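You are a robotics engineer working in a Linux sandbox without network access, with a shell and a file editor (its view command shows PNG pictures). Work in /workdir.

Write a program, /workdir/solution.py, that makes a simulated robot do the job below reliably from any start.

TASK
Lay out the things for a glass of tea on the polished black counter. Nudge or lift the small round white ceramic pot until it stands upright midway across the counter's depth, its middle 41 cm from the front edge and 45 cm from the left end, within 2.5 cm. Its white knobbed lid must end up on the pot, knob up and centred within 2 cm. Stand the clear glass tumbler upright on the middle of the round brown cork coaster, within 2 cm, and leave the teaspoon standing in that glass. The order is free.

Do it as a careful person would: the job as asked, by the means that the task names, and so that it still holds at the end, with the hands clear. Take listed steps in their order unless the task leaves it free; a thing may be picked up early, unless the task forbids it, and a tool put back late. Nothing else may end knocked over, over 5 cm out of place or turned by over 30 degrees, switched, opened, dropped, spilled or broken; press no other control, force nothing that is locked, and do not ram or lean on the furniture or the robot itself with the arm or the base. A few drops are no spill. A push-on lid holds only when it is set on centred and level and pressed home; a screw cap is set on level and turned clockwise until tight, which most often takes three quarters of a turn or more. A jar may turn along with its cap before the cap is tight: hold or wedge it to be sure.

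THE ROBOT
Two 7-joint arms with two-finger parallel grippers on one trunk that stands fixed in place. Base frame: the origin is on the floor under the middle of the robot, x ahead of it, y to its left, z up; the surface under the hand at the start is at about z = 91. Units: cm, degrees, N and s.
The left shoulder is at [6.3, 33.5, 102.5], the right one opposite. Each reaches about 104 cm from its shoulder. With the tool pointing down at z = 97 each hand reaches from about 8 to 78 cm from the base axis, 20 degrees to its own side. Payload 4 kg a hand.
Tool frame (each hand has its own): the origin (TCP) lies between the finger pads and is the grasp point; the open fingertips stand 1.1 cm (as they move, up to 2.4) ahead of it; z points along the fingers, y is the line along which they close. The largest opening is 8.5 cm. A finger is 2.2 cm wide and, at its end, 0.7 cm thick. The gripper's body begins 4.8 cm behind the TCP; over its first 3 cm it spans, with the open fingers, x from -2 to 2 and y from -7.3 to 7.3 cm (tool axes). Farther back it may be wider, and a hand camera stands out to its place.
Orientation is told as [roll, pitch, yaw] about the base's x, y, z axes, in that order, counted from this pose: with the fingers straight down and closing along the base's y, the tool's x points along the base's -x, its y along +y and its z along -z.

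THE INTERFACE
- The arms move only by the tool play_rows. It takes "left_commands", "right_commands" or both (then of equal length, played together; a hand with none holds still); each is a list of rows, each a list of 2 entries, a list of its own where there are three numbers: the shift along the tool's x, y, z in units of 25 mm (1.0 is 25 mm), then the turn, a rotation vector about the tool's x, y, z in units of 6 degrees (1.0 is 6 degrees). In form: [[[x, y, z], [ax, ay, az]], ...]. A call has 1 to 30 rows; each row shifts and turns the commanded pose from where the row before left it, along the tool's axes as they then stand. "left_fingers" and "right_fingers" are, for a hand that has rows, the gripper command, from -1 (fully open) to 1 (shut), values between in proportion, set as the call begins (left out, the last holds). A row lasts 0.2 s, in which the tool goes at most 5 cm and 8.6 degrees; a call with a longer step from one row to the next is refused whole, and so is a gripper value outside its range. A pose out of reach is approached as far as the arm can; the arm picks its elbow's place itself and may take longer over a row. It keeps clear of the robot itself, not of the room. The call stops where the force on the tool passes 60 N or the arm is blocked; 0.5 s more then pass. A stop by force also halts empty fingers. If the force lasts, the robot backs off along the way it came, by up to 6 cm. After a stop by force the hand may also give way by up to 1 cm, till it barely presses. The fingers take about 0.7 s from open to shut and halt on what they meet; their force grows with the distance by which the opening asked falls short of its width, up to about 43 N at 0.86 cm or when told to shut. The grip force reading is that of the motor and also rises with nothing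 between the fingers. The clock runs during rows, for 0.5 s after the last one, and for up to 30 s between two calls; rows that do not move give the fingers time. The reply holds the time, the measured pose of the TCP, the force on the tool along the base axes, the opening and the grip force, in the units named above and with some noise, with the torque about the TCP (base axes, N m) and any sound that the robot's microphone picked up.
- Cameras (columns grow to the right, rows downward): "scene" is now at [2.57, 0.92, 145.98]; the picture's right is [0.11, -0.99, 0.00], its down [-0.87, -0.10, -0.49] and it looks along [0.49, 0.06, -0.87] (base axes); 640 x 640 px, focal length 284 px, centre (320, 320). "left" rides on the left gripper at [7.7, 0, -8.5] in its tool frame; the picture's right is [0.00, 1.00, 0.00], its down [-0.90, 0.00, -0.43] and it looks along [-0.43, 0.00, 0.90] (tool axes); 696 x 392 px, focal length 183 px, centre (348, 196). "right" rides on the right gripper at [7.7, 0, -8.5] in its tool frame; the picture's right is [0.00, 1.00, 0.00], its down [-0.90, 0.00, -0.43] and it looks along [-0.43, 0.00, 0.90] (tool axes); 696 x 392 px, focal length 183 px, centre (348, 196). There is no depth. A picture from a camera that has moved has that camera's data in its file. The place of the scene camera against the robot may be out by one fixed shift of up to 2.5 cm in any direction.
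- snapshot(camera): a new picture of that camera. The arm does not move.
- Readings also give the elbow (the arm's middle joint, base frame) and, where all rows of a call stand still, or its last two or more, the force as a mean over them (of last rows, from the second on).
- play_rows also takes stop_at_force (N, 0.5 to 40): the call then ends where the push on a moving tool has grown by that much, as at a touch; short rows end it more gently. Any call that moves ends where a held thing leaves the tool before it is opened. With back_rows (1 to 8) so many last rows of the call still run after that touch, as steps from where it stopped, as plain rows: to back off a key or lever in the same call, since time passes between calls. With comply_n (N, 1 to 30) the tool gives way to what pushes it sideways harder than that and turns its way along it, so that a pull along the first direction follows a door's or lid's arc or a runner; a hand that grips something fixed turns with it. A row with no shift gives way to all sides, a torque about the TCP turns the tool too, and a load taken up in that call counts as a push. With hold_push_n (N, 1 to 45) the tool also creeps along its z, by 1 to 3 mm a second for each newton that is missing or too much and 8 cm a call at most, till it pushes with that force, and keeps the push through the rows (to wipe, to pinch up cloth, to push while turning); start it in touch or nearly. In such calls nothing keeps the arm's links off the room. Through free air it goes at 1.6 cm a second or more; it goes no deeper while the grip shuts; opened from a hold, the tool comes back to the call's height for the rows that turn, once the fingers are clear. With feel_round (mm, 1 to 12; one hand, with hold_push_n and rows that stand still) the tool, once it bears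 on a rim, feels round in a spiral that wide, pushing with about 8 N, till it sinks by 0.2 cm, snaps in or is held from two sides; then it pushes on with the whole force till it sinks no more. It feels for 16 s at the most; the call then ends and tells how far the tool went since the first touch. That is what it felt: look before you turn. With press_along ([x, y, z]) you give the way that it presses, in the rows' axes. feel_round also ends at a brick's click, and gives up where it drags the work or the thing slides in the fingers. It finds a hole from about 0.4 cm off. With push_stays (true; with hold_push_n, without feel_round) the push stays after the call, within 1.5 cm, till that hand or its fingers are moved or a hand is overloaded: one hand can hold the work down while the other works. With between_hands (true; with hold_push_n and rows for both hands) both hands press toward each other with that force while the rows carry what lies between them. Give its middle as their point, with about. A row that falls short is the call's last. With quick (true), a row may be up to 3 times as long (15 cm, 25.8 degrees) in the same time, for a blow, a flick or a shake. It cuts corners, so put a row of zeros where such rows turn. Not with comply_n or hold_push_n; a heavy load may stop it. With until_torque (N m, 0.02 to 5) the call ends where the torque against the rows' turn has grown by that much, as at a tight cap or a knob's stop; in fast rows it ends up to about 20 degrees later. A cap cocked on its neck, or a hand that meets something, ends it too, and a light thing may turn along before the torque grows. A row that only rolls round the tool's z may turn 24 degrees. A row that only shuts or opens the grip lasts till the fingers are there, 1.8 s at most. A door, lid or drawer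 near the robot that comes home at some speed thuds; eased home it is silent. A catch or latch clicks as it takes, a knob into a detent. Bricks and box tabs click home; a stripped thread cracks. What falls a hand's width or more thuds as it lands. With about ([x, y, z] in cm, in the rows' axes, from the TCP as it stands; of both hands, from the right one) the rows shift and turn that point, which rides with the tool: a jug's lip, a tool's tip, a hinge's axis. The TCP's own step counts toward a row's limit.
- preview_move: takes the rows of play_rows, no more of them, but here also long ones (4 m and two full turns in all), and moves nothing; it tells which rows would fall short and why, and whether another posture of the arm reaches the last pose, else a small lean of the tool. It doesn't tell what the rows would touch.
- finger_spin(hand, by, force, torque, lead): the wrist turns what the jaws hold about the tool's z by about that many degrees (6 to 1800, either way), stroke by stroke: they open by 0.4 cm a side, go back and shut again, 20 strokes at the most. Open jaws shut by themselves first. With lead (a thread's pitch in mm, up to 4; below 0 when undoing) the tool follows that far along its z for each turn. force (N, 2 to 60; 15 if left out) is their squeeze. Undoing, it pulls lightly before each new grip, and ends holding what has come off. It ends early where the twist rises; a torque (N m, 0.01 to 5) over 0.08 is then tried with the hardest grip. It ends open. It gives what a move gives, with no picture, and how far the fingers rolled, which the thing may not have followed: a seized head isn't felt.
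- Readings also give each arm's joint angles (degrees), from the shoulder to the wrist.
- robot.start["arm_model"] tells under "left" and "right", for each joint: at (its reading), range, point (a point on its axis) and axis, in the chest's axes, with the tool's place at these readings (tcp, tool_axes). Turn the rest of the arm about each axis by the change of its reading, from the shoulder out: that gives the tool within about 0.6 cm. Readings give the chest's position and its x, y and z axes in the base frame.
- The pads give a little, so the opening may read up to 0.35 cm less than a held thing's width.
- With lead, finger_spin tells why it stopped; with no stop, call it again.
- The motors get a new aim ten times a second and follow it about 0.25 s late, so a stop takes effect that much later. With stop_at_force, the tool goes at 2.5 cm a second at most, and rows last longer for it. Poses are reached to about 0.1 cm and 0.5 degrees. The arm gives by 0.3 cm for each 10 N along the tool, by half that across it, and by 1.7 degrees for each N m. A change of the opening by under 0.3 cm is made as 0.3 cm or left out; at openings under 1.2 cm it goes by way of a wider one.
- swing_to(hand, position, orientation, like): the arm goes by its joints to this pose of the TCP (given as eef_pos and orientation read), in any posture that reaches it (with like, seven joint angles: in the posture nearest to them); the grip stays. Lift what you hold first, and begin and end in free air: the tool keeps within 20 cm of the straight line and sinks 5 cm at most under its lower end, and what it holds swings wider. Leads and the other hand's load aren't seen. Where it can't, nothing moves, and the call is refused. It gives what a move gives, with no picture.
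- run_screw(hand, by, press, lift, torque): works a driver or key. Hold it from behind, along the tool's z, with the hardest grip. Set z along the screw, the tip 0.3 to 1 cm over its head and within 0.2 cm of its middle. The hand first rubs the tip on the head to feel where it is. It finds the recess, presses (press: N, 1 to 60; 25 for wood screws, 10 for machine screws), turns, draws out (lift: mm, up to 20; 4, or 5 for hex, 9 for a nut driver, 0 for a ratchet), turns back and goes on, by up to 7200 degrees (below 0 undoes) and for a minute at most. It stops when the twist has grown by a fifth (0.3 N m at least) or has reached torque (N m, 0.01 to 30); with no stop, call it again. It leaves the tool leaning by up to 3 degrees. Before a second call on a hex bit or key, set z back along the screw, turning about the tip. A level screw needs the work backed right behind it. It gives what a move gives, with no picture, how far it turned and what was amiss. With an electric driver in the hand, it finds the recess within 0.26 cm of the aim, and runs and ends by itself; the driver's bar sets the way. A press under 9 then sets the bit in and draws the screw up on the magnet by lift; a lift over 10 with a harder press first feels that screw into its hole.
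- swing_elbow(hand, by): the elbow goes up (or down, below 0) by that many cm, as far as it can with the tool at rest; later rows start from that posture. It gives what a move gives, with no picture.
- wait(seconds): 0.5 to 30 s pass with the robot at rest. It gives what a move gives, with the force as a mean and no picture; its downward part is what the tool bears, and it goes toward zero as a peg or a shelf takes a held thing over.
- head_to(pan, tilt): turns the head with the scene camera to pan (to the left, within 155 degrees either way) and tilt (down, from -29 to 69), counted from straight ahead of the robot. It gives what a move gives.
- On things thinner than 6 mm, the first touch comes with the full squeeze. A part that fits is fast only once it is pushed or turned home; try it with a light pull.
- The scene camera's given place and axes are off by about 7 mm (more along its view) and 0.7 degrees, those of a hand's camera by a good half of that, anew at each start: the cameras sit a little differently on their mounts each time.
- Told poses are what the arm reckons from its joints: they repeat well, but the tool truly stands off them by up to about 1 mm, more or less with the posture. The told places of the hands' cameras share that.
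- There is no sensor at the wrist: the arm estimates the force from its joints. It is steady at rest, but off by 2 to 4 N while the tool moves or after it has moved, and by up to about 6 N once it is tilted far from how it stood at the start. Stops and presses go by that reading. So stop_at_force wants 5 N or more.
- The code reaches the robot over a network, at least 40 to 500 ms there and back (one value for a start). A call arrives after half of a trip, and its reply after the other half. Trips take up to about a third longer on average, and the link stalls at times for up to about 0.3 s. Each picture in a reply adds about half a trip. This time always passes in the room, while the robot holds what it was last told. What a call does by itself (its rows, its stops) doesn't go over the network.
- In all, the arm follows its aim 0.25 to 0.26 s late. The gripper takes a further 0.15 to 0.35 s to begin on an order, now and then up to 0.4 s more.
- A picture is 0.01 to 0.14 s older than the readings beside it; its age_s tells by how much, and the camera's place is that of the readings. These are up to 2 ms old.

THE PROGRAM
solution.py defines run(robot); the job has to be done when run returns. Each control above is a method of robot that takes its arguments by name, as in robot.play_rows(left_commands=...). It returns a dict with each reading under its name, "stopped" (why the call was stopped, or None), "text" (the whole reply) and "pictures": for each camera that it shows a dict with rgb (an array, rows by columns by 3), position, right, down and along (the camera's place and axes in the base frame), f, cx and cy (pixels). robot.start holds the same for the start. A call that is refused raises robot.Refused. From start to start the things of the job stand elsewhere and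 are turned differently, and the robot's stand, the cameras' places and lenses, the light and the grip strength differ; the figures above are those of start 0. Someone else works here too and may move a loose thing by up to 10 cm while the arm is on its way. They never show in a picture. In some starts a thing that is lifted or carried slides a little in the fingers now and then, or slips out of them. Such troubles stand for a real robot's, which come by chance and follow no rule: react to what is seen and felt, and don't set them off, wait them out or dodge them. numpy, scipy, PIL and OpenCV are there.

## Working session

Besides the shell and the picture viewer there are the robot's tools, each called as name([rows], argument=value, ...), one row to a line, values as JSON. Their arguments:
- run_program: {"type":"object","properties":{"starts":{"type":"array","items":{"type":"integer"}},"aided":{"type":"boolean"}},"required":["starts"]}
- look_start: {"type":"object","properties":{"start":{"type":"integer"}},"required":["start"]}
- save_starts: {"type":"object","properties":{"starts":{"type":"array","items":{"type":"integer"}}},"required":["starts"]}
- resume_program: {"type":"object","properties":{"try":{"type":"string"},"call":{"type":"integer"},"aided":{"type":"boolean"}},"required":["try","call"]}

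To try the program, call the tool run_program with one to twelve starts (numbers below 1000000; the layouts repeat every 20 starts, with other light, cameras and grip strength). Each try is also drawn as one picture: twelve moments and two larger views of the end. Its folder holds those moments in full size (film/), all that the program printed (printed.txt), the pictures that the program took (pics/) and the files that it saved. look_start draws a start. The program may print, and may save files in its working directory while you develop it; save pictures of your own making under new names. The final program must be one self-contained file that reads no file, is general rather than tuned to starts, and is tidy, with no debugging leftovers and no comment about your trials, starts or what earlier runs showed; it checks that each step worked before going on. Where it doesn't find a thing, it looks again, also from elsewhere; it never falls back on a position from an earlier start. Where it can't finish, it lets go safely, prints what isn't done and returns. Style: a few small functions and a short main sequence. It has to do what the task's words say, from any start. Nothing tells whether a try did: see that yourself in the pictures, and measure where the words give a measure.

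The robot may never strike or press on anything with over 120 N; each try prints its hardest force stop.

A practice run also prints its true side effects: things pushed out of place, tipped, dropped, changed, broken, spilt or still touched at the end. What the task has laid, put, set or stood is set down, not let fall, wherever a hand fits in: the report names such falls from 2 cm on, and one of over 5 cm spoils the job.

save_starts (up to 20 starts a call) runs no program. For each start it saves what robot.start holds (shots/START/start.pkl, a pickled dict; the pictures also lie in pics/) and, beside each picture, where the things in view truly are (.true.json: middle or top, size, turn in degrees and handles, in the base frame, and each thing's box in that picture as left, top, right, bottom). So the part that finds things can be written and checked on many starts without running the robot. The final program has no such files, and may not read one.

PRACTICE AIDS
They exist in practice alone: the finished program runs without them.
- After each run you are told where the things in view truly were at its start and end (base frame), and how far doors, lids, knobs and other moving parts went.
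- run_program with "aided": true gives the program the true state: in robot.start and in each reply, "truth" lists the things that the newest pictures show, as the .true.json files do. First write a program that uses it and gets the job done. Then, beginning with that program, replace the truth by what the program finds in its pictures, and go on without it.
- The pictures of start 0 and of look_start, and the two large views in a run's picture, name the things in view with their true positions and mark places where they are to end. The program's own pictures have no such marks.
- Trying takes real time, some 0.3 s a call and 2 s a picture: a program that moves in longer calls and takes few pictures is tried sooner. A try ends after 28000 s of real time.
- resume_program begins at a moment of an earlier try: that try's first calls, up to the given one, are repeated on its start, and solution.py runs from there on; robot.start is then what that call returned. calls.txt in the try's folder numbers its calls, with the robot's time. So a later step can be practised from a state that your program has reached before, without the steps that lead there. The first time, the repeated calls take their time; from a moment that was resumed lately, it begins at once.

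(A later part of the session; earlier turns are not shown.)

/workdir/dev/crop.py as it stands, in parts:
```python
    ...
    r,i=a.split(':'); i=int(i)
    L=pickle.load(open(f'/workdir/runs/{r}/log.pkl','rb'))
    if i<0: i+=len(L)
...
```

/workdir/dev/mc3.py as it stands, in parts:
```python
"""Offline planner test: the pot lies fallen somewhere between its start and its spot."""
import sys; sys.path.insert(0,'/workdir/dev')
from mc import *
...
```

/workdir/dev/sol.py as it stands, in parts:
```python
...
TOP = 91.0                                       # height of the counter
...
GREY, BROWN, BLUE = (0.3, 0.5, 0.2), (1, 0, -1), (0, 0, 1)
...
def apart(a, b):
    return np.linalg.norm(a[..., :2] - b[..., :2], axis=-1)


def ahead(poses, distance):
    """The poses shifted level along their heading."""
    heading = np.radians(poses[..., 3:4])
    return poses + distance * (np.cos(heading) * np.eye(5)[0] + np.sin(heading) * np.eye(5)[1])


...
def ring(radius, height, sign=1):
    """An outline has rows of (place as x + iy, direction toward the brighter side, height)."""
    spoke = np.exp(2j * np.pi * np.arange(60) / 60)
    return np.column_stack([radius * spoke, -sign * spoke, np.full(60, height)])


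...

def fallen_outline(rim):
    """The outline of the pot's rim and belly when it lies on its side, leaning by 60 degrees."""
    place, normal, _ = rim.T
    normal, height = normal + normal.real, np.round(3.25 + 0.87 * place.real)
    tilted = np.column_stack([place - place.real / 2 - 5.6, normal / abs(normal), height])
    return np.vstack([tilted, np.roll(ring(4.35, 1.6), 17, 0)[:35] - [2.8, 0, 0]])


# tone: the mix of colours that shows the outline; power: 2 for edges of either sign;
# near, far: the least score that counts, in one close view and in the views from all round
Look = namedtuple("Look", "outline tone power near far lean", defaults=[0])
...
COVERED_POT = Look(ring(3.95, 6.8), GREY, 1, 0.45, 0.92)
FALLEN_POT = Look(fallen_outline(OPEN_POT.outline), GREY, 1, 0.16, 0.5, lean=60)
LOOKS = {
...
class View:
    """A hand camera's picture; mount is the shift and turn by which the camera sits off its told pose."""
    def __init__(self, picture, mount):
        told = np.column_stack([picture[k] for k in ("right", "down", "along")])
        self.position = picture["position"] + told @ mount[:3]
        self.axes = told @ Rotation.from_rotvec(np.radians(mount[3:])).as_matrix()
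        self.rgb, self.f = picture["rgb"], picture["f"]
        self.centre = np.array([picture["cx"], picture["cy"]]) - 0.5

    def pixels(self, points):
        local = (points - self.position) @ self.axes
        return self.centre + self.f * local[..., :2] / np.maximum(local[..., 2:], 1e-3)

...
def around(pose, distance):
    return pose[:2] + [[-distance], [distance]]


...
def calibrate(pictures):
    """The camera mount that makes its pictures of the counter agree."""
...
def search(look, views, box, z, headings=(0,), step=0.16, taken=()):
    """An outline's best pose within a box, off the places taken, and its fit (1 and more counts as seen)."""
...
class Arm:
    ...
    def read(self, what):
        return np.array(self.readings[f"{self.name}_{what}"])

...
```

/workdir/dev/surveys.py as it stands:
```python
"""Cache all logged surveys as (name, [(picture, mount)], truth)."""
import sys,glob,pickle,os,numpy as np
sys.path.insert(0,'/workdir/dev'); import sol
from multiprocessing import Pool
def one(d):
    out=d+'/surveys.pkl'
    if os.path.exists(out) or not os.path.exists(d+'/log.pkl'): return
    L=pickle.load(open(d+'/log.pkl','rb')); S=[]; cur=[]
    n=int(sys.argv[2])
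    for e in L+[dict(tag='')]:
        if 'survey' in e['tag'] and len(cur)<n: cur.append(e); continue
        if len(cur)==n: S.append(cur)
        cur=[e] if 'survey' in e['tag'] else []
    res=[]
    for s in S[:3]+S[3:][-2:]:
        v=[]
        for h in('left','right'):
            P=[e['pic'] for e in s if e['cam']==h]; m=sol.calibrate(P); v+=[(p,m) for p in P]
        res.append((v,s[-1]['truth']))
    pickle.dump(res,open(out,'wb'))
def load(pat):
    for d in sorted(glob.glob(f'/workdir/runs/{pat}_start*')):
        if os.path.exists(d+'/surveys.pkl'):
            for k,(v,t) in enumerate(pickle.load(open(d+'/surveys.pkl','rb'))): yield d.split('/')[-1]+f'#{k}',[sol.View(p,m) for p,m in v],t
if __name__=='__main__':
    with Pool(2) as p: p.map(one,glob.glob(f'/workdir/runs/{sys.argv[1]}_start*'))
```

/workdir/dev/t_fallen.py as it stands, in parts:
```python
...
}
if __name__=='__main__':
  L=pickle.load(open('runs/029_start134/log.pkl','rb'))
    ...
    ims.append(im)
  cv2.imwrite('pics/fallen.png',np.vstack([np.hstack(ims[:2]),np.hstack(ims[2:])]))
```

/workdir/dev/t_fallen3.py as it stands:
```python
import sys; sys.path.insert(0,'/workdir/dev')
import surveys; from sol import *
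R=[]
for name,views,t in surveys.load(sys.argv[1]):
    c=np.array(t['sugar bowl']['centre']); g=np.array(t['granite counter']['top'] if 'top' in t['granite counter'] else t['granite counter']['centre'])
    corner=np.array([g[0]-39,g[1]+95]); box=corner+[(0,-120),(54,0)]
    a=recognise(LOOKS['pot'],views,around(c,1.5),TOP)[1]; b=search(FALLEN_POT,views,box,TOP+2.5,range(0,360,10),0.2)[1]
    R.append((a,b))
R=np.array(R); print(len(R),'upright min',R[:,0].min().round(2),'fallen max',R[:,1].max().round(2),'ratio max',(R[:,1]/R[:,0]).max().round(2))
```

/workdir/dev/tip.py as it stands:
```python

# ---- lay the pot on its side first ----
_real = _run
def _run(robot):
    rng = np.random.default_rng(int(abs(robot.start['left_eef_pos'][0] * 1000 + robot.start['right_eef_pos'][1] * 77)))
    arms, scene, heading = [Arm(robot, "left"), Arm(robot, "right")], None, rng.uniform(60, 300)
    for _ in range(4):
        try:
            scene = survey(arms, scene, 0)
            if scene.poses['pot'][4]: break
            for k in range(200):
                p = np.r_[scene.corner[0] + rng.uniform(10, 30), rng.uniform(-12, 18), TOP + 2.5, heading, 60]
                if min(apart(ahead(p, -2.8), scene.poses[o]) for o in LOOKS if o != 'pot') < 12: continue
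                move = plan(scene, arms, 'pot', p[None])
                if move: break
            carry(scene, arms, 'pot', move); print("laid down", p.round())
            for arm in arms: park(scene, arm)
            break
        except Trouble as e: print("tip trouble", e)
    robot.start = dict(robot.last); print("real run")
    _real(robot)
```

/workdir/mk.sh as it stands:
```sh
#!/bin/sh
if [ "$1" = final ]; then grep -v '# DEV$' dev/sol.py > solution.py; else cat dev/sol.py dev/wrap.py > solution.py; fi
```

```bash
cd /workdir && for s in 121 128 130 126; do echo "== $s"; sed -n '/^real run/,$p' runs/031_start$s/out.txt | sed -n '/plan pot/,$p' | grep -v "  way\|park" | head -n 16 | grep "' bowl\|\] [lr] .*\(feel\|fingers\|place\|give\)" | sed 's/run>bring>carry>//; s/q3=.*F=/F=/' | cut -c1-170; done; echo; grep -B12 "lid was not gripped" runs/031_start121/out.txt | sed 's/run>bring>carry>//; s/q3=.*F=/F=/' | cut -c1-170; python3 - <<'E'
import pickle
for s in (121,128,130,126):
    L=pickle.load(open(f'/workdir/runs/031_start{s}/log.pkl','rb'))
    print(s,[(i,e['truth']['sugar bowl']['centre'],e['truth']['sugar bowl']['tilt']) for i,e in enumerate(L) if 'pick' in e['tag'] and e['truth']['sugar bowl']['tilt']>5])
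E
grep "plan pot\|confirm pot\|' bowl'\|Looking" runs/032_start125/out.txt | cut -c1-130 | head -n 14
```

```text
== 121
  [228] l pick>fingers>play>order n=5 p=[38.07, 33.01, 117.99] F=[2.0, -0.9, -0.1] o=8.51 
  [236] l pick>feel>play>order n=12 p=[55.48, 11.97, 97.59] F=[1.1, -0.9, 2.0] o=8.51 stopped in row 12 (left hand): the force on the tool changed by as much as was asked
  [239] l pick>fingers>play>order n=5 p=[55.58, 11.75, 97.66] F=[2.2, -1.9, 8.6] o=8.21 
  [240] l place>go>play>order n=4 p=[55.49, 11.91, 100.19] F=[1.4, -0.6, 0.3] o=4.12 stopped in row 4 (left hand): the held thing left the tool; the commanded pose is now
  [242] l give_up_load>is_empty>fingers>play>order n=5 p=[55.52, 11.91, 100.2] F=[0.5, -0.8, -0.5] o=0.0 
  [243] l give_up_load>back_off>go>play>order n=3 p=[55.47, 11.93, 104.18] F=[2.6, -2.3, 0.1] o=0.0 
  [246] l give_up_load>let_go>fingers>play>order n=5 p=[55.48, 11.94, 104.17] F=[0.8, -0.9, -0.2] o=8.47 
== 128
  [154] r pick>fingers>play>order n=5 p=[47.18, -17.94, 106.87] F=[0.1, 1.2, -0.3] o=8.51 
  [162] r pick>feel>play>order n=12 p=[56.7, 1.09, 97.65] F=[-0.2, -0.4, 1.3] o=8.51 stopped in row 12 (right hand): the force on the tool changed by as much as was asked
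  [165] r pick>fingers>play>order n=5 p=[56.91, 1.05, 97.75] F=[3.5, -1.1, 7.5] o=8.0 
  [166] r place>go>play>order n=4 p=[56.66, 1.16, 100.07] F=[0.2, 1.4, 0.1] o=0.15 stopped in row 4 (right hand): the held thing left the tool; the commanded pose is now 
  [168] r give_up_load>is_empty>fingers>play>order n=5 p=[56.66, 1.16, 100.06] F=[0.2, 1.2, 0.2] o=0.0 
  [169] r give_up_load>back_off>go>play>order n=3 p=[56.7, 1.16, 104.02] F=[1.5, 0.6, -1.9] o=0.0 
  [172] r give_up_load>let_go>fingers>play>order n=5 p=[56.67, 1.14, 104.04] F=[-0.1, 0.3, -0.6] o=8.47 
== 130
  [177] l pick>fingers>play>order n=5 p=[37.96, 33.01, 118.04] F=[0.6, 1.6, 1.1] o=8.51 
  [187] l pick>feel>play>order n=12 p=[46.77, 5.5, 97.08] F=[0.5, 0.9, -0.8] o=8.51 
  [191] l pick>fingers>play>order n=5 p=[46.66, 5.42, 97.23] F=[2.5, 0.4, 2.9] o=7.84 
  [192] l place>go>play>order n=4 p=[46.68, 5.48, 100.14] F=[0.3, 1.4, -2.8] o=7.81 
  [197] l place>travel>go>play>order n=18 p=[73.77, 14.45, 100.46] F=[-0.7, -0.7, -5.2] o=7.81 
  [198] l place>go>play>order n=1 p=[73.78, 14.34, 100.42] F=[-1.4, -0.2, -4.7] o=7.81 
  [199] l place>go>play>order n=1 p=[73.82, 14.41, 99.5] F=[0.9, -0.3, -4.5] o=7.81 
== 126
  [230] l pick>fingers>play>order n=5 p=[37.95, 33.09, 118.04] F=[1.5, 3.6, -0.8] o=8.51 
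  [240] l pick>feel>play>order n=12 p=[57.47, 12.39, 97.15] F=[0.8, 2.8, -0.1] o=8.51 
  [243] l pick>fingers>play>order n=5 p=[57.42, 12.33, 97.23] F=[2.0, 3.3, 2.8] o=7.75 
  [245] l place>go>play>order n=4 p=[57.38, 12.27, 100.13] F=[1.7, 0.9, -2.3] o=7.75 
  [248] l place>travel>go>play>order n=13 p=[69.01, 9.34, 100.44] F=[-4.3, 0.3, -2.6] o=7.71 
  [249] l place>go>play>order n=1 p=[68.92, 9.33, 100.38] F=[-3.6, 0.2, -2.0] o=7.71 
  [250] l place>go>play>order n=1 p=[68.88, 9.38, 99.52] F=[-3.0, 0.3, -1.8] o=7.71 

  [317] l pick>fingers>play>order n=5 p=[63.07, 10.22, 104.72] F=[0.7, -1.1, 0.5] o=4.05 
  way [[63.0, 10.0, 106.0, -30.0, 10.0], [54.0, 13.0, 115.0, -30.0, 10.0], [29.0, 23.0, 113.0, -15.0, 10.0], [29.0, 23.0, 101.0, -15.0, 10.0]] [ 7.3  8.1  6.3 10.4 17.  1
  [321] l pick>travel>go>play>order n=16 p=[29.41, 22.77, 100.61] F=[-0.1, -1.6, -0.2] o=4.05 
  pic 57 l pick>view>picture {}
  confirm lid [29.66 22.71 91.    0.    0.  ] [-0.03  0.04  0.    0.    0.  ] 1.66
  [322] l pick>go>play>order n=1 p=[29.44, 22.79, 100.19] F=[2.0, -1.2, 0.6] o=4.05 
  pic 58 l pick>view>picture {}
  confirm lid [29.65 22.71 91.    0.    0.  ] [-0.01  0.    0.    0.    0.  ] 1.68
  [323] l pick>go>play>order n=1 p=[29.29, 22.79, 99.02] F=[3.8, -2.5, -2.4] o=4.05 
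  [325] l pick>feel>play>order n=12 p=[29.37, 22.72, 96.98] F=[0.7, -1.5, 0.6] o=4.05 stopped in row 9 (left hand): the force on the tool changed by as much as was asked;
  [327] l pick>let_go>fingers>play>order n=5 p=[29.37, 22.72, 96.99] F=[0.7, -1.5, 0.7] o=4.05 
  [328] l pick>let_go>back_off>go>play>order n=5 p=[28.16, 23.09, 103.88] F=[4.3, -2.4, 0.4] o=4.05 
Looking again: the lid was not gripped
121 [(38, [53.8, 12.9, 95.1], 59), (39, [53.8, 12.9, 95.1], 59), (42, [53.8, 12.9, 95.1], 59), (43, [53.8, 12.9, 95.1], 59)]
128 [(26, [54.6, 0.3, 95.1], 60), (27, [54.6, 0.3, 95.1], 60), (30, [54.6, 0.3, 95.1], 60), (31, [54.6, 0.3, 95.1], 60), (42, [54.0, 17.5, 94.8], 12), (43, [54.0, 17.5, 94.8], 12)]
130 [(26, [45.7, 7.8, 95.1], 60), (27, [45.7, 7.8, 95.1], 60), (30, [45.7, 7.8, 95.1], 60), (31, [45.7, 7.8, 95.1], 60)]
126 [(37, [56.1, 10.0, 95.1], 60), (38, [56.1, 10.0, 95.1], 60), (41, [56.1, 10.0, 95.1], 60), (42, [56.1, 10.0, 95.1], 60)]
  pic 1 r survey>picture {' bowl': ([45.6, 0.6, 95.1], 59), 'l lid': ([55.3, 10.1, 92.8], 0), 'mbler': ([53.3, -28.0, 95.6], 0), '
Looking again: stopped in row 7 (right hand): the held thing left the tool; the commanded pose is now the measured one
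  plan pot spot 22.2 right (20, 180, -60) [ 43.8  -1.8  93.5 230.   60. ] [ 69.2   9.5  91.  180.    0. ]
  confirm pot [ 44.05  -2.62  93.5  236.    60.  ] [ 0.25 -0.81  0.    6.    0.  ] 1.66
  confirm pot [ 44.1   -2.64  93.5  236.    60.  ] [ 0.04 -0.02  0.    0.    0.  ] 1.61
Looking again: stopped in row 4 (right hand): the held thing left the tool; the commanded pose is now the measured one
  pic 29 r survey>picture {' bowl': ([44.5, 0.4, 94.2], 0)}
  plan pot spot 0.9 left (0, 0, 10) [4.44e+01 3.00e-01 9.10e+01 3.45e+02 0.00e+00] [ 69.2   9.6  91.  345.    0. ]
  confirm pot [44.37  0.33 91.    0.    0.  ] [-0.08  0.02  0.    0.    0.  ] 2.68
  confirm pot [44.33  0.32 91.    0.    0.  ] [-0.04 -0.02  0.    0.    0.  ] 2.57
  pic 41 l bring>carry>view>picture {' bowl': ([69.4, 9.5, 94.2], 0)}
  confirm pot [ 69.25   9.41  91.   345.     0.  ] [ 0.01 -0.15  0.    0.    0.  ] 2.94
  confirm pot [ 69.28   9.36  91.   345.     0.  ] [ 0.02 -0.05  0.    0.    0.  ] 2.58
Looking again: stopped in row 4 (left hand): the held thing left the tool; the commanded pose is now the measured one
```

```bash
cd /workdir && cat > dev/t_fallen4.py <<'E'
import sys,pickle,os; sys.path.insert(0,'/workdir/dev')
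import sol; from sol import *
if not os.path.exists('dev/fallen.pkl'):
    near,far=[],[]
    for r in ['031_start121','031_start128','031_start130','031_start126','032_start125','030_start134']:
        L=pickle.load(open(f'runs/{r}/log.pkl','rb')); cur=[]; M=None
        for i,e in enumerate(L):
            t=e['truth'].get('sugar bowl',{})
            if 'survey' in e['tag']:
                cur.append(e)
                if len(cur)==10:
                    if t['tilt']>50 or M is None: M={h:calibrate([x['pic'] for x in cur if x['cam']==h]) for h in('left','right')}
                    if t['tilt']>50: far.append((r,[(x['pic'],M[x['cam']]) for x in cur],t['centre']))
                    cur=[]
            else:
                cur=[]
                if t['tilt']>50 and 'pick' in e['tag'] and apart(np.array(t['centre']),e['pic']['position']*np.ones(3))<16: near.append((f'{r}:{i}',e['pic'],M[e['cam']],t['centre']))
    pickle.dump((near,far),open('dev/fallen.pkl','wb'))
near,far=pickle.load(open('dev/fallen.pkl','rb'))
near=[n for n in near if n[0] in('031_start121:43','031_start128:31','031_start130:31','031_start126:42','030_start134:11') or n[0].startswith('032')]
def report(look,draw=False):
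    ims=[]
    for tag,p,m,c in near:
        v=View(p,m); c=np.array(c); q,f=search(look,[v],around(c,4.5),TOP+2.5,range(0,360,3),0.1)
        print('  near',tag,(ahead(q,-2.8)[:2]-c[:2]).round(1),q[3],round(float(f*look.near),2))
        o=look.outline; w=o[:,0]*np.exp(1j*np.radians(q[3])); px=v.pixels(q[:3]+np.c_[w.real,w.imag,o[:,2].real]); m=v.pixels(c).astype(int)
        im=cv2.resize(np.ascontiguousarray(v.rgb[m[1]-65:m[1]+65,m[0]-65:m[0]+65,::-1]),None,fx=3,fy=3,interpolation=cv2.INTER_CUBIC)
        for u in (px-m+65)*3+1: cv2.circle(im,tuple(u.astype(int)),1,(0,0,255),-1)
        ims.append(im)
    if draw: cv2.imwrite('pics/fallen.png',np.vstack([np.hstack(ims[:3]),np.hstack(ims[3:5]+ims[-1:])]))
    for r,V,c in far:
        c=np.array(c); q,f=search(look,[View(*v) for v in V],around(c,5),TOP+2.5,range(0,360,10),0.2)
        print('  far',r,(ahead(q,-2.8)[:2]-c[:2]).round(1),q[3],round(float(f*look.far),2))
if __name__=='__main__': report(FALLEN_POT,True)
E
python3 dev/t_fallen4.py
```

```text
  near 031_start121:43 [-0.1  0.8] 135.0 0.25
  near 031_start128:31 [-0.5  0.6] 183.0 0.28
  near 031_start130:31 [-0.3 -0.1] 120.0 0.26
  near 031_start126:42 [0.1 0.1] 240.0 0.2
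  near 032_start125:27 [ 0.  -0.9] 237.0 0.26
  near 032_start125:28 [ 0.2 -0.9] 240.0 0.25
  near 030_start134:11 [-0.  -0.1] 306.0 0.42
  far 031_start121 [-0.1  0.1] 150.0 0.64
  far 031_start128 [0. 0.] 200.0 0.61
  far 031_start130 [-0.2 -0.1] 120.0 0.65
  far 031_start126 [ 0.1 -0. ] 240.0 0.53
  far 032_start125 [-0.1 -0.4] 230.0 0.63
  far 032_start125 [ 0.  -0.3] 230.0 0.62
  far 030_start134 [ 0.1 -0.1] 310.0 0.79
```

View /workdir/pics/fallen.png

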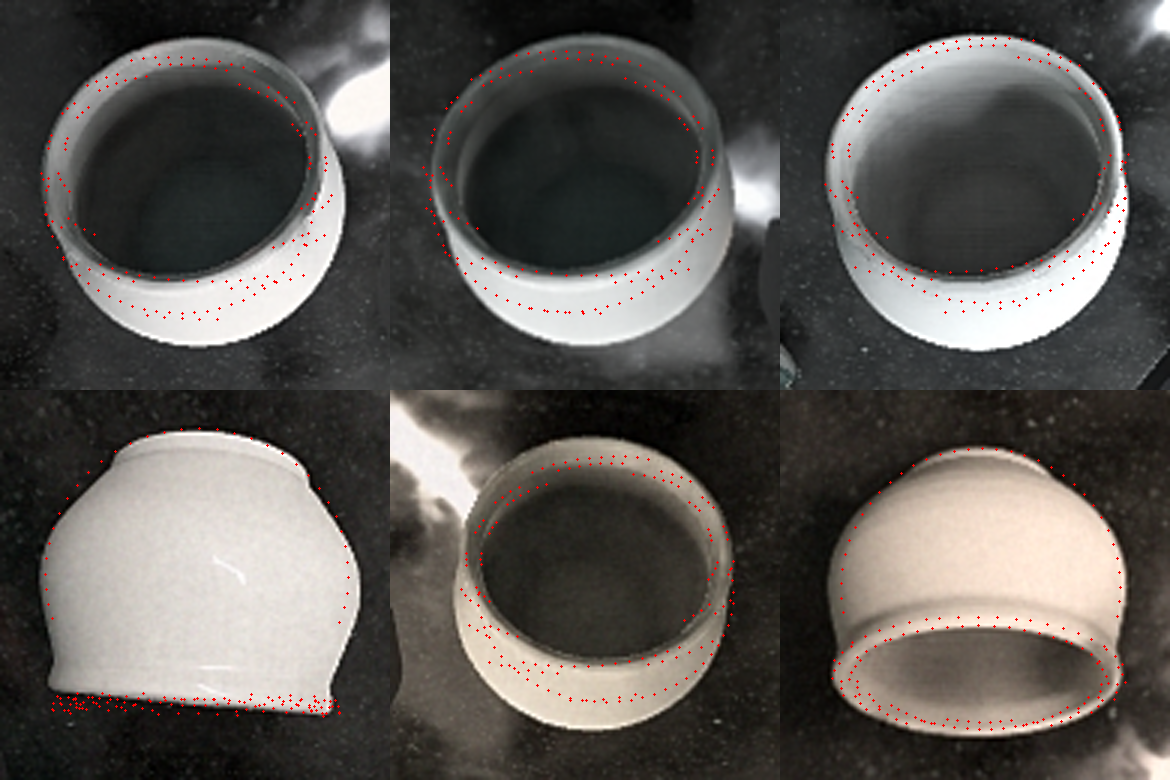

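```bash
cd /workdir && cat > dev/t_fallen5.py <<'E'
from t_fallen4 import *
def make(n_out,n_in,belly,r=4.35,h=1.6,q=0.5):
    rim=np.vstack([ring(3.9,0)[30-n_out:31+n_out], np.roll(ring(3.45,0,-1),n_in,0)[:2*n_in+1]])
    place, normal, _ = rim.T
    normal, height = normal + normal.real, np.round((3.25 + 0.87 * place.real)/q)*q
    tilted = np.column_stack([place - place.real / 2 - 5.6, normal / abs(normal), height])
    return np.vstack([tilted, np.roll(ring(r, h), belly, 0)[:2*belly+1] - [2.8, 0, 0]]) if belly else tilted
for a in [(18,15,17),(18,15,0),(18,15,8)]:
    print(a); report(Look(make(*a),GREY,1,1,1,60),a==(18,15,17))
E
cd /workdir && PYTHONPATH=dev python3 dev/t_fallen5.py
```

```text
Traceback (most recent call last):
  File "/workdir/dev/t_fallen5.py", line 1, in <module>
    from t_fallen4 import *
  File "/workdir/dev/t_fallen4.py", line 2, in <module>
    import sol; from sol import *
    ^^^^^^^^^^
  File "/workdir/dev/sol.py", line 10, in <module>
    import cv2
ModuleNotFoundError: No module named 'cv2'
```

```bash
cd /workdir && python3 dev/t_fallen5.py
```

```text
(18, 15, 17)
  near 031_start121:43 [-0.1 -0.1] 153.0 0.31
  near 031_start128:31 [0.1 0.1] 198.0 0.35
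  near 031_start130:31 [-0.3 -0.1] 120.0 0.41
  near 031_start126:42 [-0.1  0.1] 234.0 0.54
  near 032_start125:27 [ 0.1 -0.2] 231.0 0.33
  near 032_start125:28 [-0.  -0.1] 228.0 0.35
  near 030_start134:11 [-0.1 -0. ] 306.0 0.58
  far 031_start121 [ 0.  -0.1] 150.0 1.43
  far 031_start128 [0.1 0.1] 200.0 1.44
  far 031_start130 [-0.1 -0.2] 120.0 1.19
  far 031_start126 [0.1 0.1] 240.0 1.25
  far 032_start125 [ 0.  -0.2] 230.0 1.25
  far 032_start125 [-0.   0.1] 220.0 1.22
  far 030_start134 [0.  0.1] 310.0 1.37
(18, 15, 0)
  near 031_start121:43 [-0.1 -0. ] 150.0 0.53
  near 031_start128:31 [0.1 0.1] 198.0 0.58
  near 031_start130:31 [-0.3 -0.1] 120.0 0.65
  near 031_start126:42 [-0.   0.1] 234.0 0.55
  near 032_start125:27 [ 0.1 -0.2] 231.0 0.51
  near 032_start125:28 [ 0.1 -0.1] 231.0 0.53
  near 030_start134:11 [-0.1  0. ] 306.0 0.57
  far 031_start121 [ 0. -0.] 150.0 1.38
  far 031_start128 [0.2 0.1] 200.0 1.38
  far 031_start130 [-0.2 -0.3] 120.0 1.29
  far 031_start126 [0.1 0.1] 240.0 1.02
  far 032_start125 [ 0.1 -0.2] 230.0 1.18
  far 032_start125 [-0.1  0.1] 220.0 1.13
  far 030_start134 [-0.   0.1] 310.0 1.5
(18, 15, 8)
  near 031_start121:43 [-0.1  0. ] 150.0 0.41
  near 031_start128:31 [0.1 0.1] 198.0 0.47
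  near 031_start130:31 [-0.3 -0.1] 120.0 0.5
  near 031_start126:42 [-0.1  0.1] 234.0 0.55
  near 032_start125:27 [ 0.1 -0.1] 231.0 0.41
  near 032_start125:28 [ 0.1 -0.1] 231.0 0.43
  near 030_start134:11 [-0.1 -0. ] 306.0 0.56
  far 031_start121 [ 0.  -0.1] 150.0 1.45
  far 031_start128 [0.2 0.1] 200.0 1.46
  far 031_start130 [-0.1 -0.3] 120.0 1.23
  far 031_start126 [0.1 0.1] 240.0 1.16
  far 032_start125 [ 0.1 -0.2] 230.0 1.24
  far 032_start125 [-0.   0.1] 220.0 1.21
  far 030_start134 [0.  0.1] 310.0 1.42
```

```bash
cd /workdir && python3 - <<'E'
s=open('dev/sol.py').read()
a=s.index('def fallen_outline'); b=s.index('# tone: the mix')
s=s[:a]+'''def fallen_outline(rim):
    """The edges of the pot's rim that still show when it lies on its side, leaning by 60 degrees."""
    place, normal, _ = rim[rim[:, 1].real > -0.3].T
    normal, height = normal + normal.real, np.round(6.5 + 1.74 * place.real) / 2
    return np.column_stack([place - place.real / 2 - 5.6, normal / abs(normal), height])


'''+s[b:]
assert s.count('GREY, 1, 0.16, 0.5, lean=60')==1
s=s.replace('GREY, 1, 0.16, 0.5, lean=60','GREY, 1, 0.3, 0.75, lean=60')
open('dev/sol.py','w').write(s)
E
python3 dev/t_fallen4.py; (python3 dev/t_fallen3.py '01[2347]' & python3 dev/t_fallen3.py '02[038]'; wait)
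```

```text
  near 031_start121:43 [-0.1 -0. ] 150.0 0.52
  near 031_start128:31 [0.1 0.1] 198.0 0.58
  near 031_start130:31 [-0.3 -0.1] 120.0 0.63
  near 031_start126:42 [-0.1  0.2] 234.0 0.52
  near 032_start125:27 [ 0.1 -0.1] 231.0 0.51
  near 032_start125:28 [ 0.1 -0.1] 231.0 0.53
  near 030_start134:11 [-0.1  0. ] 306.0 0.54
  far 031_start121 [ 0. -0.] 150.0 1.29
  far 031_start128 [0.2 0.1] 200.0 1.32
  far 031_start130 [-0.2 -0.3] 120.0 1.25
  far 031_start126 [0.2 0.1] 240.0 0.95
  far 032_start125 [-0.2  0.1] 220.0 1.12
  far 032_start125 [-0.1  0.1] 220.0 1.06
  far 030_start134 [-0.   0.1] 310.0 1.43
33 upright min 1.26 fallen max 1.1 ratio max 0.61
86 upright min 1.28 fallen max 1.19 ratio max 0.6
```

```bash
cd /workdir && ./mk.sh && cat dev/tip.py >> solution.py && python3 -c "import solution" && echo ok
```

```text
ok
```

run_program(starts=[121,128,131,133,135], aided=true)

```text
start 121: the program ran to its end; ended at 441 s after 237 calls; force stops 0; side effects: none; picture: runs/033_start121/film.png
truly, at the start (base frame, cm): sugar bowl middle [38.5, 8.8, 94.2], turned 167.0 degrees; granite counter top [62.0, -40.0, 91.0], turned -90.0 degrees; sugar bowl lid middle [29.7, 22.7, 92.8], turned 97.0 degrees; tumbler middle [34.8, -4.6, 95.6], turned -165.0 degrees; coaster middle [55.3, -25.7, 91.3], turned 24.0 degrees; teaspoon middle [34.2, 41.5, 91.8], turned 101.0 degrees; glass top [34.8, -4.6, 92.2], turned -165.0 degrees; mortar middle [49.9, 36.0, 95.5], turned -90.0 degrees; grinder dial middle [70.2, -16.9, 98.2], turned to 0.0 degrees (shut 0.0, open 144.0); grinder jar middle [76.9, -11.1, 110.9], turned 115.0 degrees; mixer grinder middle [77.9, -13.3, 98.8], turned -65.0 degrees
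truly, at the end (base frame, cm): sugar bowl middle [64.3, 9.6, 94.2], turned 57.0 degrees; granite counter top [62.0, -40.0, 91.0], turned -90.0 degrees; sugar bowl lid middle [64.3, 9.5, 98.6], turned 30.0 degrees; tumbler middle [55.4, -25.7, 96.2], turned 150.0 degrees; coaster middle [55.3, -25.7, 91.3], turned 24.0 degrees; teaspoon middle [56.8, -24.9, 98.7], turned -148.0 degrees; glass top [55.4, -25.7, 92.8], turned 150.0 degrees; mortar middle [49.9, 36.0, 95.5], turned -90.0 degrees; pestle middle [51.9, 47.5, 92.9], turned -2.0 degrees; top drawer middle [47.2, 24.0, 77.9], slid to 0.0 (shut 0.0, open 47.5); grinder dial middle [70.2, -16.9, 98.2], turned to 0.0 degrees (shut 0.0, open 144.0); kettle switch middle [74.3, -34.8, 94.8], turned to 0.0 degrees (shut 0.0, open 14.0); grinder jar lid middle [77.9, -13.3, 117.2], turned 115.0 degrees
truly, parts that move: grinder dial turns from 0 (shut) to 144 (open) degrees: 0 at the start, 0 to 0 on the way, 0 at the end; kettle switch turns from 0 (shut) to 14 (open) degrees: 0 at the start, 0 to 0 on the way, 0 at the end; kettle lid turns from 0 (shut) to 82 (open) degrees: -0 at the start, -0 to -0 on the way, -0 at the end; top drawer slides from 0 (shut) to 475 (open) mm: 0 at the start, 0 to 0 on the way, 0 at the end; second drawer slides from 0 (shut) to 475 (open) mm: 0 at the start, 0 to 0 on the way, 0 at the end; timer dial turns from 0 (shut) to 355 (open) degrees: 0 at the start, 0 to 0 on the way, 0 at the end
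laid down [ 46.   2.  94. 153.  60.]
real run
Looking again: stopped in row 4 (left hand): the held thing left the tool; the commanded pose is now the measured one
Looking again: stopped in row 26 (left hand): the held thing left the tool; the commanded pose is now the measured one
All is laid out.

start 128: the program ran to its end; ended at 464 s after 244 calls; force stops 0; side effects: none; picture: runs/033_start128/film.png
truly, at the start (base frame, cm): sugar bowl middle [33.1, 5.5, 94.2], turned -74.0 degrees; granite counter top [62.0, -35.0, 91.0], turned -90.0 degrees; sugar bowl lid middle [47.7, 19.4, 92.8], turned 169.0 degrees; tumbler middle [27.1, -28.7, 95.6], turned 125.0 degrees; coaster middle [47.2, -18.0, 91.3], turned 147.0 degrees; teaspoon middle [31.6, 33.3, 91.8], turned -70.0 degrees; glass top [27.1, -28.7, 92.2], turned 125.0 degrees; mortar middle [50.6, 41.0, 95.5], turned -90.0 degrees; top drawer middle [47.2, 29.0, 77.9], slid to 0.0 (shut 0.0, open 47.5); pestle middle [52.6, 52.5, 92.9], turned -2.0 degrees; grinder dial middle [70.2, -11.9, 98.2], turned to 0.0 degrees (shut 0.0, open 144.0); grinder jar lid middle [77.9, -8.3, 117.2], turned 115.0 degrees; grinder jar middle [76.9, -6.1, 110.9], turned 115.0 degrees
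truly, at the end (base frame, cm): sugar bowl middle [64.3, 15.0, 94.2], turned 72.0 degrees; granite counter top [62.0, -35.0, 91.0], turned -90.0 degrees; sugar bowl lid middle [64.2, 15.0, 98.6], turned -170.0 degrees; tumbler middle [47.3, -18.0, 96.2], turned 123.0 degrees; coaster middle [47.2, -18.0, 91.3], turned 147.0 degrees; teaspoon middle [48.8, -18.6, 98.7], turned 153.0 degrees; glass top [47.3, -18.0, 92.8], turned 123.0 degrees; mortar middle [50.6, 41.0, 95.5], turned -90.0 degrees; pestle middle [52.6, 52.5, 92.9], turned -2.0 degrees; top drawer middle [47.2, 29.0, 77.9], slid to 0.0 (shut 0.0, open 47.5); kettle switch middle [74.3, -29.8, 94.8], turned to 0.0 degrees (shut 0.0, open 14.0); grinder dial middle [70.2, -11.9, 98.2], turned to 0.0 degrees (shut 0.0, open 144.0); kettle lid middle [83.5, -26.5, 110.5], turned to -0.0 degrees (shut 0.0, open 82.0); grinder jar lid middle [77.9, -8.3, 117.2], turned 115.0 degrees
truly, parts that move: top drawer slides from 0 (shut) to 475 (open) mm: 0 at the start, 0 to 0 on the way, 0 at the end; grinder dial turns from 0 (shut) to 144 (open) degrees: 0 at the start, 0 to 0 on the way, 0 at the end; kettle switch turns from 0 (shut) to 14 (open) degrees: 0 at the start, 0 to 0 on the way, 0 at the end; kettle lid turns from 0 (shut) to 82 (open) degrees: -0 at the start, -0 to -0 on the way, -0 at the end; timer dial turns from 0 (shut) to 355 (open) degrees: 0 at the start, 0 to 0 on the way, 0 at the end; second drawer slides from 0 (shut) to 475 (open) mm: 0 at the start, 0 to 0 on the way, 0 at the end
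tip trouble stopped in row 4 (right hand): the held thing left the tool; the commanded pose is now the measured one
laid down [ 38.   7.  94. 196.  60.]
real run
Looking again: stopped in row 11 (right hand): the held thing left the tool; the commanded pose is now the measured one
All is laid out.

start 131: the program ran to its end; ended at 398 s after 199 calls; force stops 0; side effects: none; picture: runs/033_start131/film.png
truly, at the start (base frame, cm): sugar bowl middle [51.6, 16.4, 94.2], turned 83.0 degrees; granite counter top [67.0, -40.0, 91.0], turned -90.0 degrees; sugar bowl lid middle [34.9, -2.8, 92.8], turned 173.0 degrees; tumbler middle [47.5, -7.4, 95.6], turned -136.0 degrees; coaster middle [54.2, -26.2, 91.3], turned -50.0 degrees; teaspoon middle [37.6, 26.1, 91.8], turned 166.0 degrees; glass top [47.5, -7.4, 92.2], turned -136.0 degrees; mortar middle [53.1, 36.0, 95.5], turned -90.0 degrees; grinder dial middle [75.2, -16.9, 98.2], turned to 0.0 degrees (shut 0.0, open 144.0); top drawer middle [52.2, 24.0, 77.9], slid to 0.0 (shut 0.0, open 47.5); pestle middle [55.1, 47.5, 92.9], turned -2.0 degrees; grinder jar middle [81.9, -11.1, 110.9], turned 115.0 degrees; grinder jar lid middle [82.9, -13.2, 117.2], turned 115.0 degrees; mixer grinder middle [82.9, -13.2, 98.8], turned -65.0 degrees; kettle switch middle [79.3, -34.8, 94.8], turned to 0.0 degrees (shut 0.0, open 14.0)
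truly, at the end (base frame, cm): sugar bowl middle [69.4, 9.6, 94.2], turned 48.0 degrees; granite counter top [67.0, -40.0, 91.0], turned -90.0 degrees; sugar bowl lid middle [69.4, 9.6, 98.6], turned -156.0 degrees; tumbler middle [54.1, -26.3, 96.2], turned -152.0 degrees; coaster middle [54.2, -26.2, 91.3], turned -50.0 degrees; teaspoon middle [55.6, -27.0, 98.7], turned 149.0 degrees; glass top [54.1, -26.3, 92.8], turned -152.0 degrees; mortar middle [53.1, 36.0, 95.5], turned -90.0 degrees; pestle middle [55.1, 47.5, 92.9], turned -2.0 degrees; top drawer middle [52.2, 24.0, 77.9], slid to 0.0 (shut 0.0, open 47.5); grinder dial middle [75.2, -16.9, 98.2], turned to 0.0 degrees (shut 0.0, open 144.0)
truly, parts that move: grinder dial turns from 0 (shut) to 144 (open) degrees: 0 at the start, 0 to 0 on the way, 0 at the end; top drawer slides from 0 (shut) to 475 (open) mm: 0 at the start, 0 to 0 on the way, 0 at the end; kettle switch turns from 0 (shut) to 14 (open) degrees: 0 at the start, 0 to 0 on the way, 0 at the end; kettle lid turns from 0 (shut) to 82 (open) degrees: -0 at the start, -0 to -0 on the way, -0 at the end; second drawer slides from 0 (shut) to 475 (open) mm: 0 at the start, 0 to 0 on the way, 0 at the end; timer dial turns from 0 (shut) to 355 (open) degrees: 0 at the start, 0 to 0 on the way, 0 at the end
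laid down [ 56.  18.  94. 147.  60.]
real run
Looking again: the pot is not seen where it should be
All is laid out.

start 133: the program ran to its end; ended at 591 s after 296 calls; force stops 0; side effects: none; picture: runs/033_start133/film.png
truly, at the start (base frame, cm): sugar bowl middle [66.4, -10.6, 94.2], turned 179.0 degrees; granite counter top [67.0, -40.0, 91.0], turned -90.0 degrees; sugar bowl lid middle [39.2, 0.9, 92.8], turned -177.0 degrees; tumbler middle [49.4, -39.4, 95.6], turned -96.0 degrees; coaster middle [39.0, -20.4, 91.3], turned -166.0 degrees; teaspoon middle [40.3, 20.3, 91.8], turned -80.0 degrees; glass top [49.4, -39.4, 92.2], turned -96.0 degrees; mortar middle [64.0, 23.2, 95.5], turned -90.0 degrees; top drawer middle [52.2, 24.0, 77.9], slid to 0.0 (shut 0.0, open 47.5); pestle middle [66.0, 34.7, 92.9], turned -2.0 degrees; grinder dial middle [75.2, -16.9, 98.2], turned to 0.0 degrees (shut 0.0, open 144.0); grinder jar middle [81.9, -11.1, 110.9], turned 115.0 degrees
truly, at the end (base frame, cm): sugar bowl middle [69.3, 9.8, 94.2], turned -87.0 degrees; granite counter top [67.0, -40.0, 91.0], turned -90.0 degrees; sugar bowl lid middle [69.3, 9.9, 98.6], turned -168.0 degrees; tumbler middle [38.6, -19.7, 96.2], turned -80.0 degrees; coaster middle [38.9, -20.3, 91.3], turned -166.0 degrees; teaspoon middle [38.9, -21.3, 98.7], turned 104.0 degrees; mortar middle [64.0, 23.2, 95.5], turned -90.0 degrees; pestle middle [66.0, 34.7, 92.9], turned -2.0 degrees; top drawer middle [52.2, 24.0, 77.9], slid to 0.0 (shut 0.0, open 47.5); grinder dial middle [75.2, -16.9, 98.2], turned to 0.0 degrees (shut 0.0, open 144.0); kettle switch middle [79.3, -34.8, 94.8], turned to 0.0 degrees (shut 0.0, open 14.0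); grinder jar middle [81.9, -11.1, 110.9], turned 115.0 degrees
truly, parts that move: top drawer slides from 0 (shut) to 475 (open) mm: 0 at the start, 0 to 0 on the way, 0 at the end; grinder dial turns from 0 (shut) to 144 (open) degrees: 0 at the start, 0 to 0 on the way, 0 at the end; kettle switch turns from 0 (shut) to 14 (open) degrees: 0 at the start, 0 to 0 on the way, 0 at the end; kettle lid turns from 0 (shut) to 82 (open) degrees: -0 at the start, -0 to -0 on the way, -0 at the end; timer dial turns from 0 (shut) to 355 (open) degrees: 0 at the start, 0 to 0 on the way, 0 at the end; second drawer slides from 0 (shut) to 475 (open) mm: 0 at the start, 0 to 0 on the way, 0 at the end
laid down [ 57.  -2.  94. 140.  60.]
real run
Looking again: stopped in row 12 (right hand): the held thing left the tool; the commanded pose is now the measured one
Looking again: stopped in row 8 (left hand): the held thing left the tool; the commanded pose is now the measured one
Looking again: stopped in row 9 (left hand): the held thing left the tool; the commanded pose is now the measured one
Looking again: it found no way there; nothing moved
Looking again: it found no way there; nothing moved
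Looking again: the left hand did not get where it was sent
Looking again: row 1 steps farther than a row can; nothing moved
Looking again: row 1 steps farther than a row can; nothing moved
Looking again: row 1 steps farther than a row can; nothing moved
Looking again: row 1 steps farther than a row can; nothing moved
Looking again: row 1 steps farther than a row can; nothing moved
Looking again: row 1 steps farther than a row can; nothing moved
Looking again: row 1 steps farther than a row can; nothing moved
Looking again: row 1 steps farther than a row can; nothing moved
Looking again: row 1 steps farther than a row can; nothing moved
Looking again: row 1 steps farther than a row can; nothing moved
Looking again: row 1 steps farther than a row can; nothing moved
Looking again: row 1 steps farther than a row can; nothing moved
Looking again: row 1 steps farther than a row can; nothing moved
Looking again: row 1 steps farther than a row can; nothing moved
Not seen in its place: lid, spoon

start 135: the program ran to its end; ended at 536 s after 266 calls; force stops 0; side effects: none; picture: runs/033_start135/film.png
truly, at the start (base frame, cm): sugar bowl middle [69.0, -4.9, 94.2], turned -90.0 degrees; granite counter top [72.0, -40.0, 91.0], turned -90.0 degrees; sugar bowl lid middle [50.1, 10.0, 92.8], turned -86.0 degrees; tumbler middle [51.9, -42.1, 95.6], turned 167.0 degrees; coaster middle [44.3, -27.7, 91.3], turned 86.0 degrees; teaspoon middle [63.5, 12.2, 91.8], turned 62.0 degrees; glass top [51.9, -42.1, 92.2], turned 167.0 degrees; mortar middle [69.0, 28.7, 95.5], turned -90.0 degrees
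truly, at the end (base frame, cm): sugar bowl middle [74.1, 9.4, 94.2], turned -83.0 degrees; granite counter top [72.0, -40.0, 91.0], turned -90.0 degrees; sugar bowl lid middle [74.2, 9.4, 98.6], turned -83.0 degrees; tumbler middle [44.2, -27.7, 96.2], turned 168.0 degrees; coaster middle [44.3, -27.7, 91.3], turned 86.0 degrees; teaspoon middle [44.5, -29.3, 98.7], turned 108.0 degrees; glass top [44.2, -27.7, 92.8], turned 168.0 degrees; mortar middle [69.0, 28.7, 95.5], turned -90.0 degrees; pestle middle [71.0, 40.2, 92.9], turned -2.0 degrees; top drawer middle [57.2, 24.0, 77.9], slid to 0.0 (shut 0.0, open 47.5)
truly, parts that move: top drawer slides from 0 (shut) to 475 (open) mm: 0 at the start, 0 to 0 on the way, 0 at the end; grinder dial turns from 0 (shut) to 144 (open) degrees: 0 at the start, 0 to 0 on the way, 0 at the end; kettle switch turns from 0 (shut) to 14 (open) degrees: 0 at the start, 0 to 0 on the way, 0 at the end; kettle lid turns from 0 (shut) to 82 (open) degrees: -0 at the start, -0 to -0 on the way, -0 at the end; timer dial turns from 0 (shut) to 355 (open) degrees: 0 at the start, 0 to 0 on the way, 0 at the end; second drawer slides from 0 (shut) to 475 (open) mm: 0 at the start, 0 to 0 on the way, 0 at the end
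laid down [ 53.  -4.  94. 167.  60.]
real run
Looking again: stopped in row 8 (left hand): the held thing left the tool; the commanded pose is now the measured one
Looking again: stopped in row 13 (left hand): the held thing left the tool; the commanded pose is now the measured one
Looking again: the spoon is not seen where it should be
All is laid out.
```

```bash
cd /workdir; n=$(grep -n "found no way" runs/033_start133/out.txt | head -1 | cut -d: -f1); sed -n "$((n-42)),$((n+14))p" runs/033_start133/out.txt | grep -v "pic \|confirm" | sed 's/run>//; s/bring>carry>//; s/>play>order//; s/ F=\[[^]]*\]//' | cut -c1-215
```

```text
  [466] r let_go>fingers n=5 p=[68.66, 9.43, 101.3] q3=10.9 q67=[51.5, -1.5] ely=-14.71 o=4.04 
  [467] r let_go>back_off>go n=5 p=[65.56, 7.66, 107.32] q3=11.2 q67=[56.6, -2.0] ely=-16.89 o=4.04 
  plan spoon glass 12.1 left (0, 180, 15) [ 40.4  20.4  91.  280.    0. ] [ 39.  -20.8 100.6 105.  -75. ]
  way [[66.0, 8.0, 114.0, 30.0, 30.0], [40.0, -45.0, 114.0, -19.0, 7.0], [32.0, -62.0, 118.0, -30.0, 0.0], [32.0, -62.0, 118.0, -30.0, 0.0]] [ 4.7 25.5  3.4 10.4 16.5 10.5 61.7 41.  11.3  5.6  3. ]
  [473] r park>travel>go n=23 p=[32.29, -62.05, 118.24] q3=53.2 q67=[101.1, 30.5] ely=-35.61 o=4.0 
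  [475] l pick>fingers n=5 p=[38.02, 32.97, 118.0] q3=9.3 q67=[98.1, 0.7] ely=33.41 o=3.04 
  way [[38.0, 33.0, 118.0, -0.0, 0.0], [39.0, 28.0, 110.0, 58.0, -7.0], [40.0, 24.0, 98.0, 100.0, -15.0], [40.0, 24.0, 98.0, 100.0, -15.0]] [16.7 14.2  3.7 10.5  7.  14.2 10.3 14.5 76.3  3.6  3. ]
  [480] l pick>travel>go n=16 p=[39.7, 24.09, 98.4] q3=11.5 q67=[58.1, -90.8] ely=32.5 o=3.04 
  [481] l pick>go n=1 p=[39.75, 24.0, 97.77] q3=11.4 q67=[57.1, -90.4] ely=32.4 o=3.04 
  [483] l pick>go n=1 p=[39.66, 23.84, 96.88] q3=11.2 q67=[55.4, -88.8] ely=32.31 o=3.04 
  [486] l pick>feel n=12 p=[39.65, 23.9, 93.54] q3=10.9 q67=[49.2, -86.1] ely=31.91 o=3.04 
  [486] l pick>go n=1 p=[39.67, 23.89, 93.54] q3=10.9 q67=[49.2, -86.2] ely=31.91 o=3.04 
  [489] l pick>fingers n=5 p=[39.65, 23.92, 93.63] q3=10.9 q67=[49.4, -86.6] ely=31.9 o=0.89 
  [490] l place>go n=4 p=[39.69, 23.84, 96.54] q3=11.2 q67=[54.7, -89.7] ely=32.19 o=0.89 
  way [[40.0, 24.0, 97.0, 100.0, -15.0], [44.0, 3.0, 98.0, 2.0, -3.0], [36.0, -8.0, 115.0, -75.0, 25.0], [36.0, -8.0, 115.0, -75.0, 25.0]] [16.8 13.1 10.1  9.7  7.1 11.8 10.6 16.6 40.   2.6  3. ]
  [497] l place>travel>go n=27 p=[35.54, -7.76, 114.81] q3=-29.5 q67=[64.9, 24.5] ely=30.41 o=0.89 
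  [499] l place>go n=7 p=[38.56, -19.6, 114.76] q3=-52.0 q67=[13.1, 62.3] ely=32.4 o=0.89 
  swing left [16.79, 30.81, 143.12]
  [502] l place>go n=2 p=[38.67, -19.58, 113.66] q3=-41.5 q67=[14.0, 79.4] ely=30.89 o=0.89 
  [508] l place>feel n=30 p=[38.71, -19.7, 104.93] q3=-71.8 q67=[-14.4, 92.1] ely=34.1 o=0.89 
  [510] l place>feel n=4 p=[38.66, -19.76, 103.81] q3=-72.6 q67=[-16.3, 91.5] ely=34.1 o=0.89 
  short -0.89
  [512] l let_go>fingers n=5 p=[38.7, -19.74, 103.79] q3=-72.6 q67=[-16.3, 91.5] ely=34.1 o=2.95 
  swing left [24.31, 28.4, 140.1]
  [519] l let_go>back_off>go n=5 p=[37.18, -13.88, 107.24] q3=-63.0 q67=[-8.0, -32.7] ely=36.1 o=2.95 
  way [[37.0, -14.0, 114.0, -75.0, 60.0], [40.0, 22.0, 114.0, -80.0, 10.0], [40.0, 28.0, 118.0, -79.0, 0.0], [40.0, 28.0, 118.0, -79.0, 0.0]] [15.  11.   3.7  3.4  3.4  3.   6.6 20.6 37.9  3.6  3. ]
  swing left [18.2, 32.91, 142.8]
  [526] l survey>travel>go n=14 p=[40.32, 27.66, 118.1] q3=56.1 q67=[-98.7, -103.4] ely=29.4 o=2.95 
  [528] l survey>fingers n=5 p=[40.33, 27.66, 118.1] q3=56.0 q67=[-98.7, -103.4] ely=29.4 o=8.52 
  way [[32.0, -62.0, 118.0, -30.0, 0.0], [38.0, -47.0, 118.0, 33.0, 1.0], [40.0, -36.0, 118.0, 79.0, 0.0], [40.0, -36.0, 118.0, 79.0, 0.0]] [12.4 30.3  3.3 20.6  8.4 17.6 77.4 79.8 50.  14.4  3. ]
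  [533] r survey>travel>go n=18 p=[40.58, -35.7, 117.99] q3=23.0 q67=[98.6, 85.7] ely=-32.59 o=4.0 
  [535] r survey>fingers n=5 p=[40.58, -35.7, 118.0] q3=23.0 q67=[98.6, 85.7] ely=-32.59 o=8.52 
Looking again: it found no way there; nothing moved
  way [[40.0, 28.0, 118.0, -79.0, -0.0], [43.0, 27.0, 118.0, -88.0, -0.0], [44.0, 26.0, 118.0, -89.0, 0.0], [44.0, 26.0, 118.0, -89.0, 0.0]] [13.  31.   3.5 20.9  9.  18.   7.  20.6 69.9 14.4  3. ]
  [538] l survey>travel>go n=5 p=[43.6, 26.14, 117.95] q3=55.0 q67=[-100.4, -89.4] ely=25.99 o=8.52 
  [539] l survey>fingers n=5 p=[43.58, 26.15, 117.95] q3=55.0 q67=[-100.3, -89.5] ely=25.99 o=8.52 
  way [[41.0, -36.0, 118.0, 79.0, 0.0], [42.0, -35.0, 118.0, 83.0, 0.0], [44.0, -34.0, 118.0, 89.0, 0.0], [44.0, -34.0, 118.0, 89.0, 0.0]] [13.4 30.8  3.5 20.8  7.5 18.  77.4 78.7 48.9 13.4  3. ]
  [541] r survey>travel>go n=4 p=[43.53, -34.16, 118.01] q3=21.6 q67=[99.4, 94.8] ely=-31.8 o=8.52 
  [543] r survey>fingers n=5 p=[43.51, -34.17, 118.03] q3=21.6 q67=[99.3, 94.7] ely=-31.8 o=8.52 
Looking again: it found no way there; nothing moved
  way [[44.0, 26.0, 118.0, -89.0, -0.0], [43.0, 27.0, 118.0, -95.0, 0.0], [43.0, 27.0, 118.0, -99.0, 0.0], [43.0, 27.0, 118.0, -99.0, 0.0]] [13.  32.5  3.5 21.   7.6 18.   6.5 21.4 69.9 14.4  3. ]
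  [545] l survey>travel>go n=4 p=[42.92, 26.85, 118.03] q3=53.1 q67=[-99.9, -79.8] ely=27.0 o=8.52 
  [547] l survey>fingers n=5 p=[42.92, 26.84, 118.03] q3=53.2 q67=[-99.9, -79.9] ely=27.0 o=8.52 
  way [[44.0, -34.0, 118.0, 89.0, 0.0], [43.0, -35.0, 118.0, 96.0, 0.0], [43.0, -35.0, 118.0, 99.0, 0.0], [43.0, -35.0, 118.0, 99.0, 0.0]] [13.4 32.2  3.5 20.9  6.1 18.  77.4 78.7 48.9 13.5  3. ]
```

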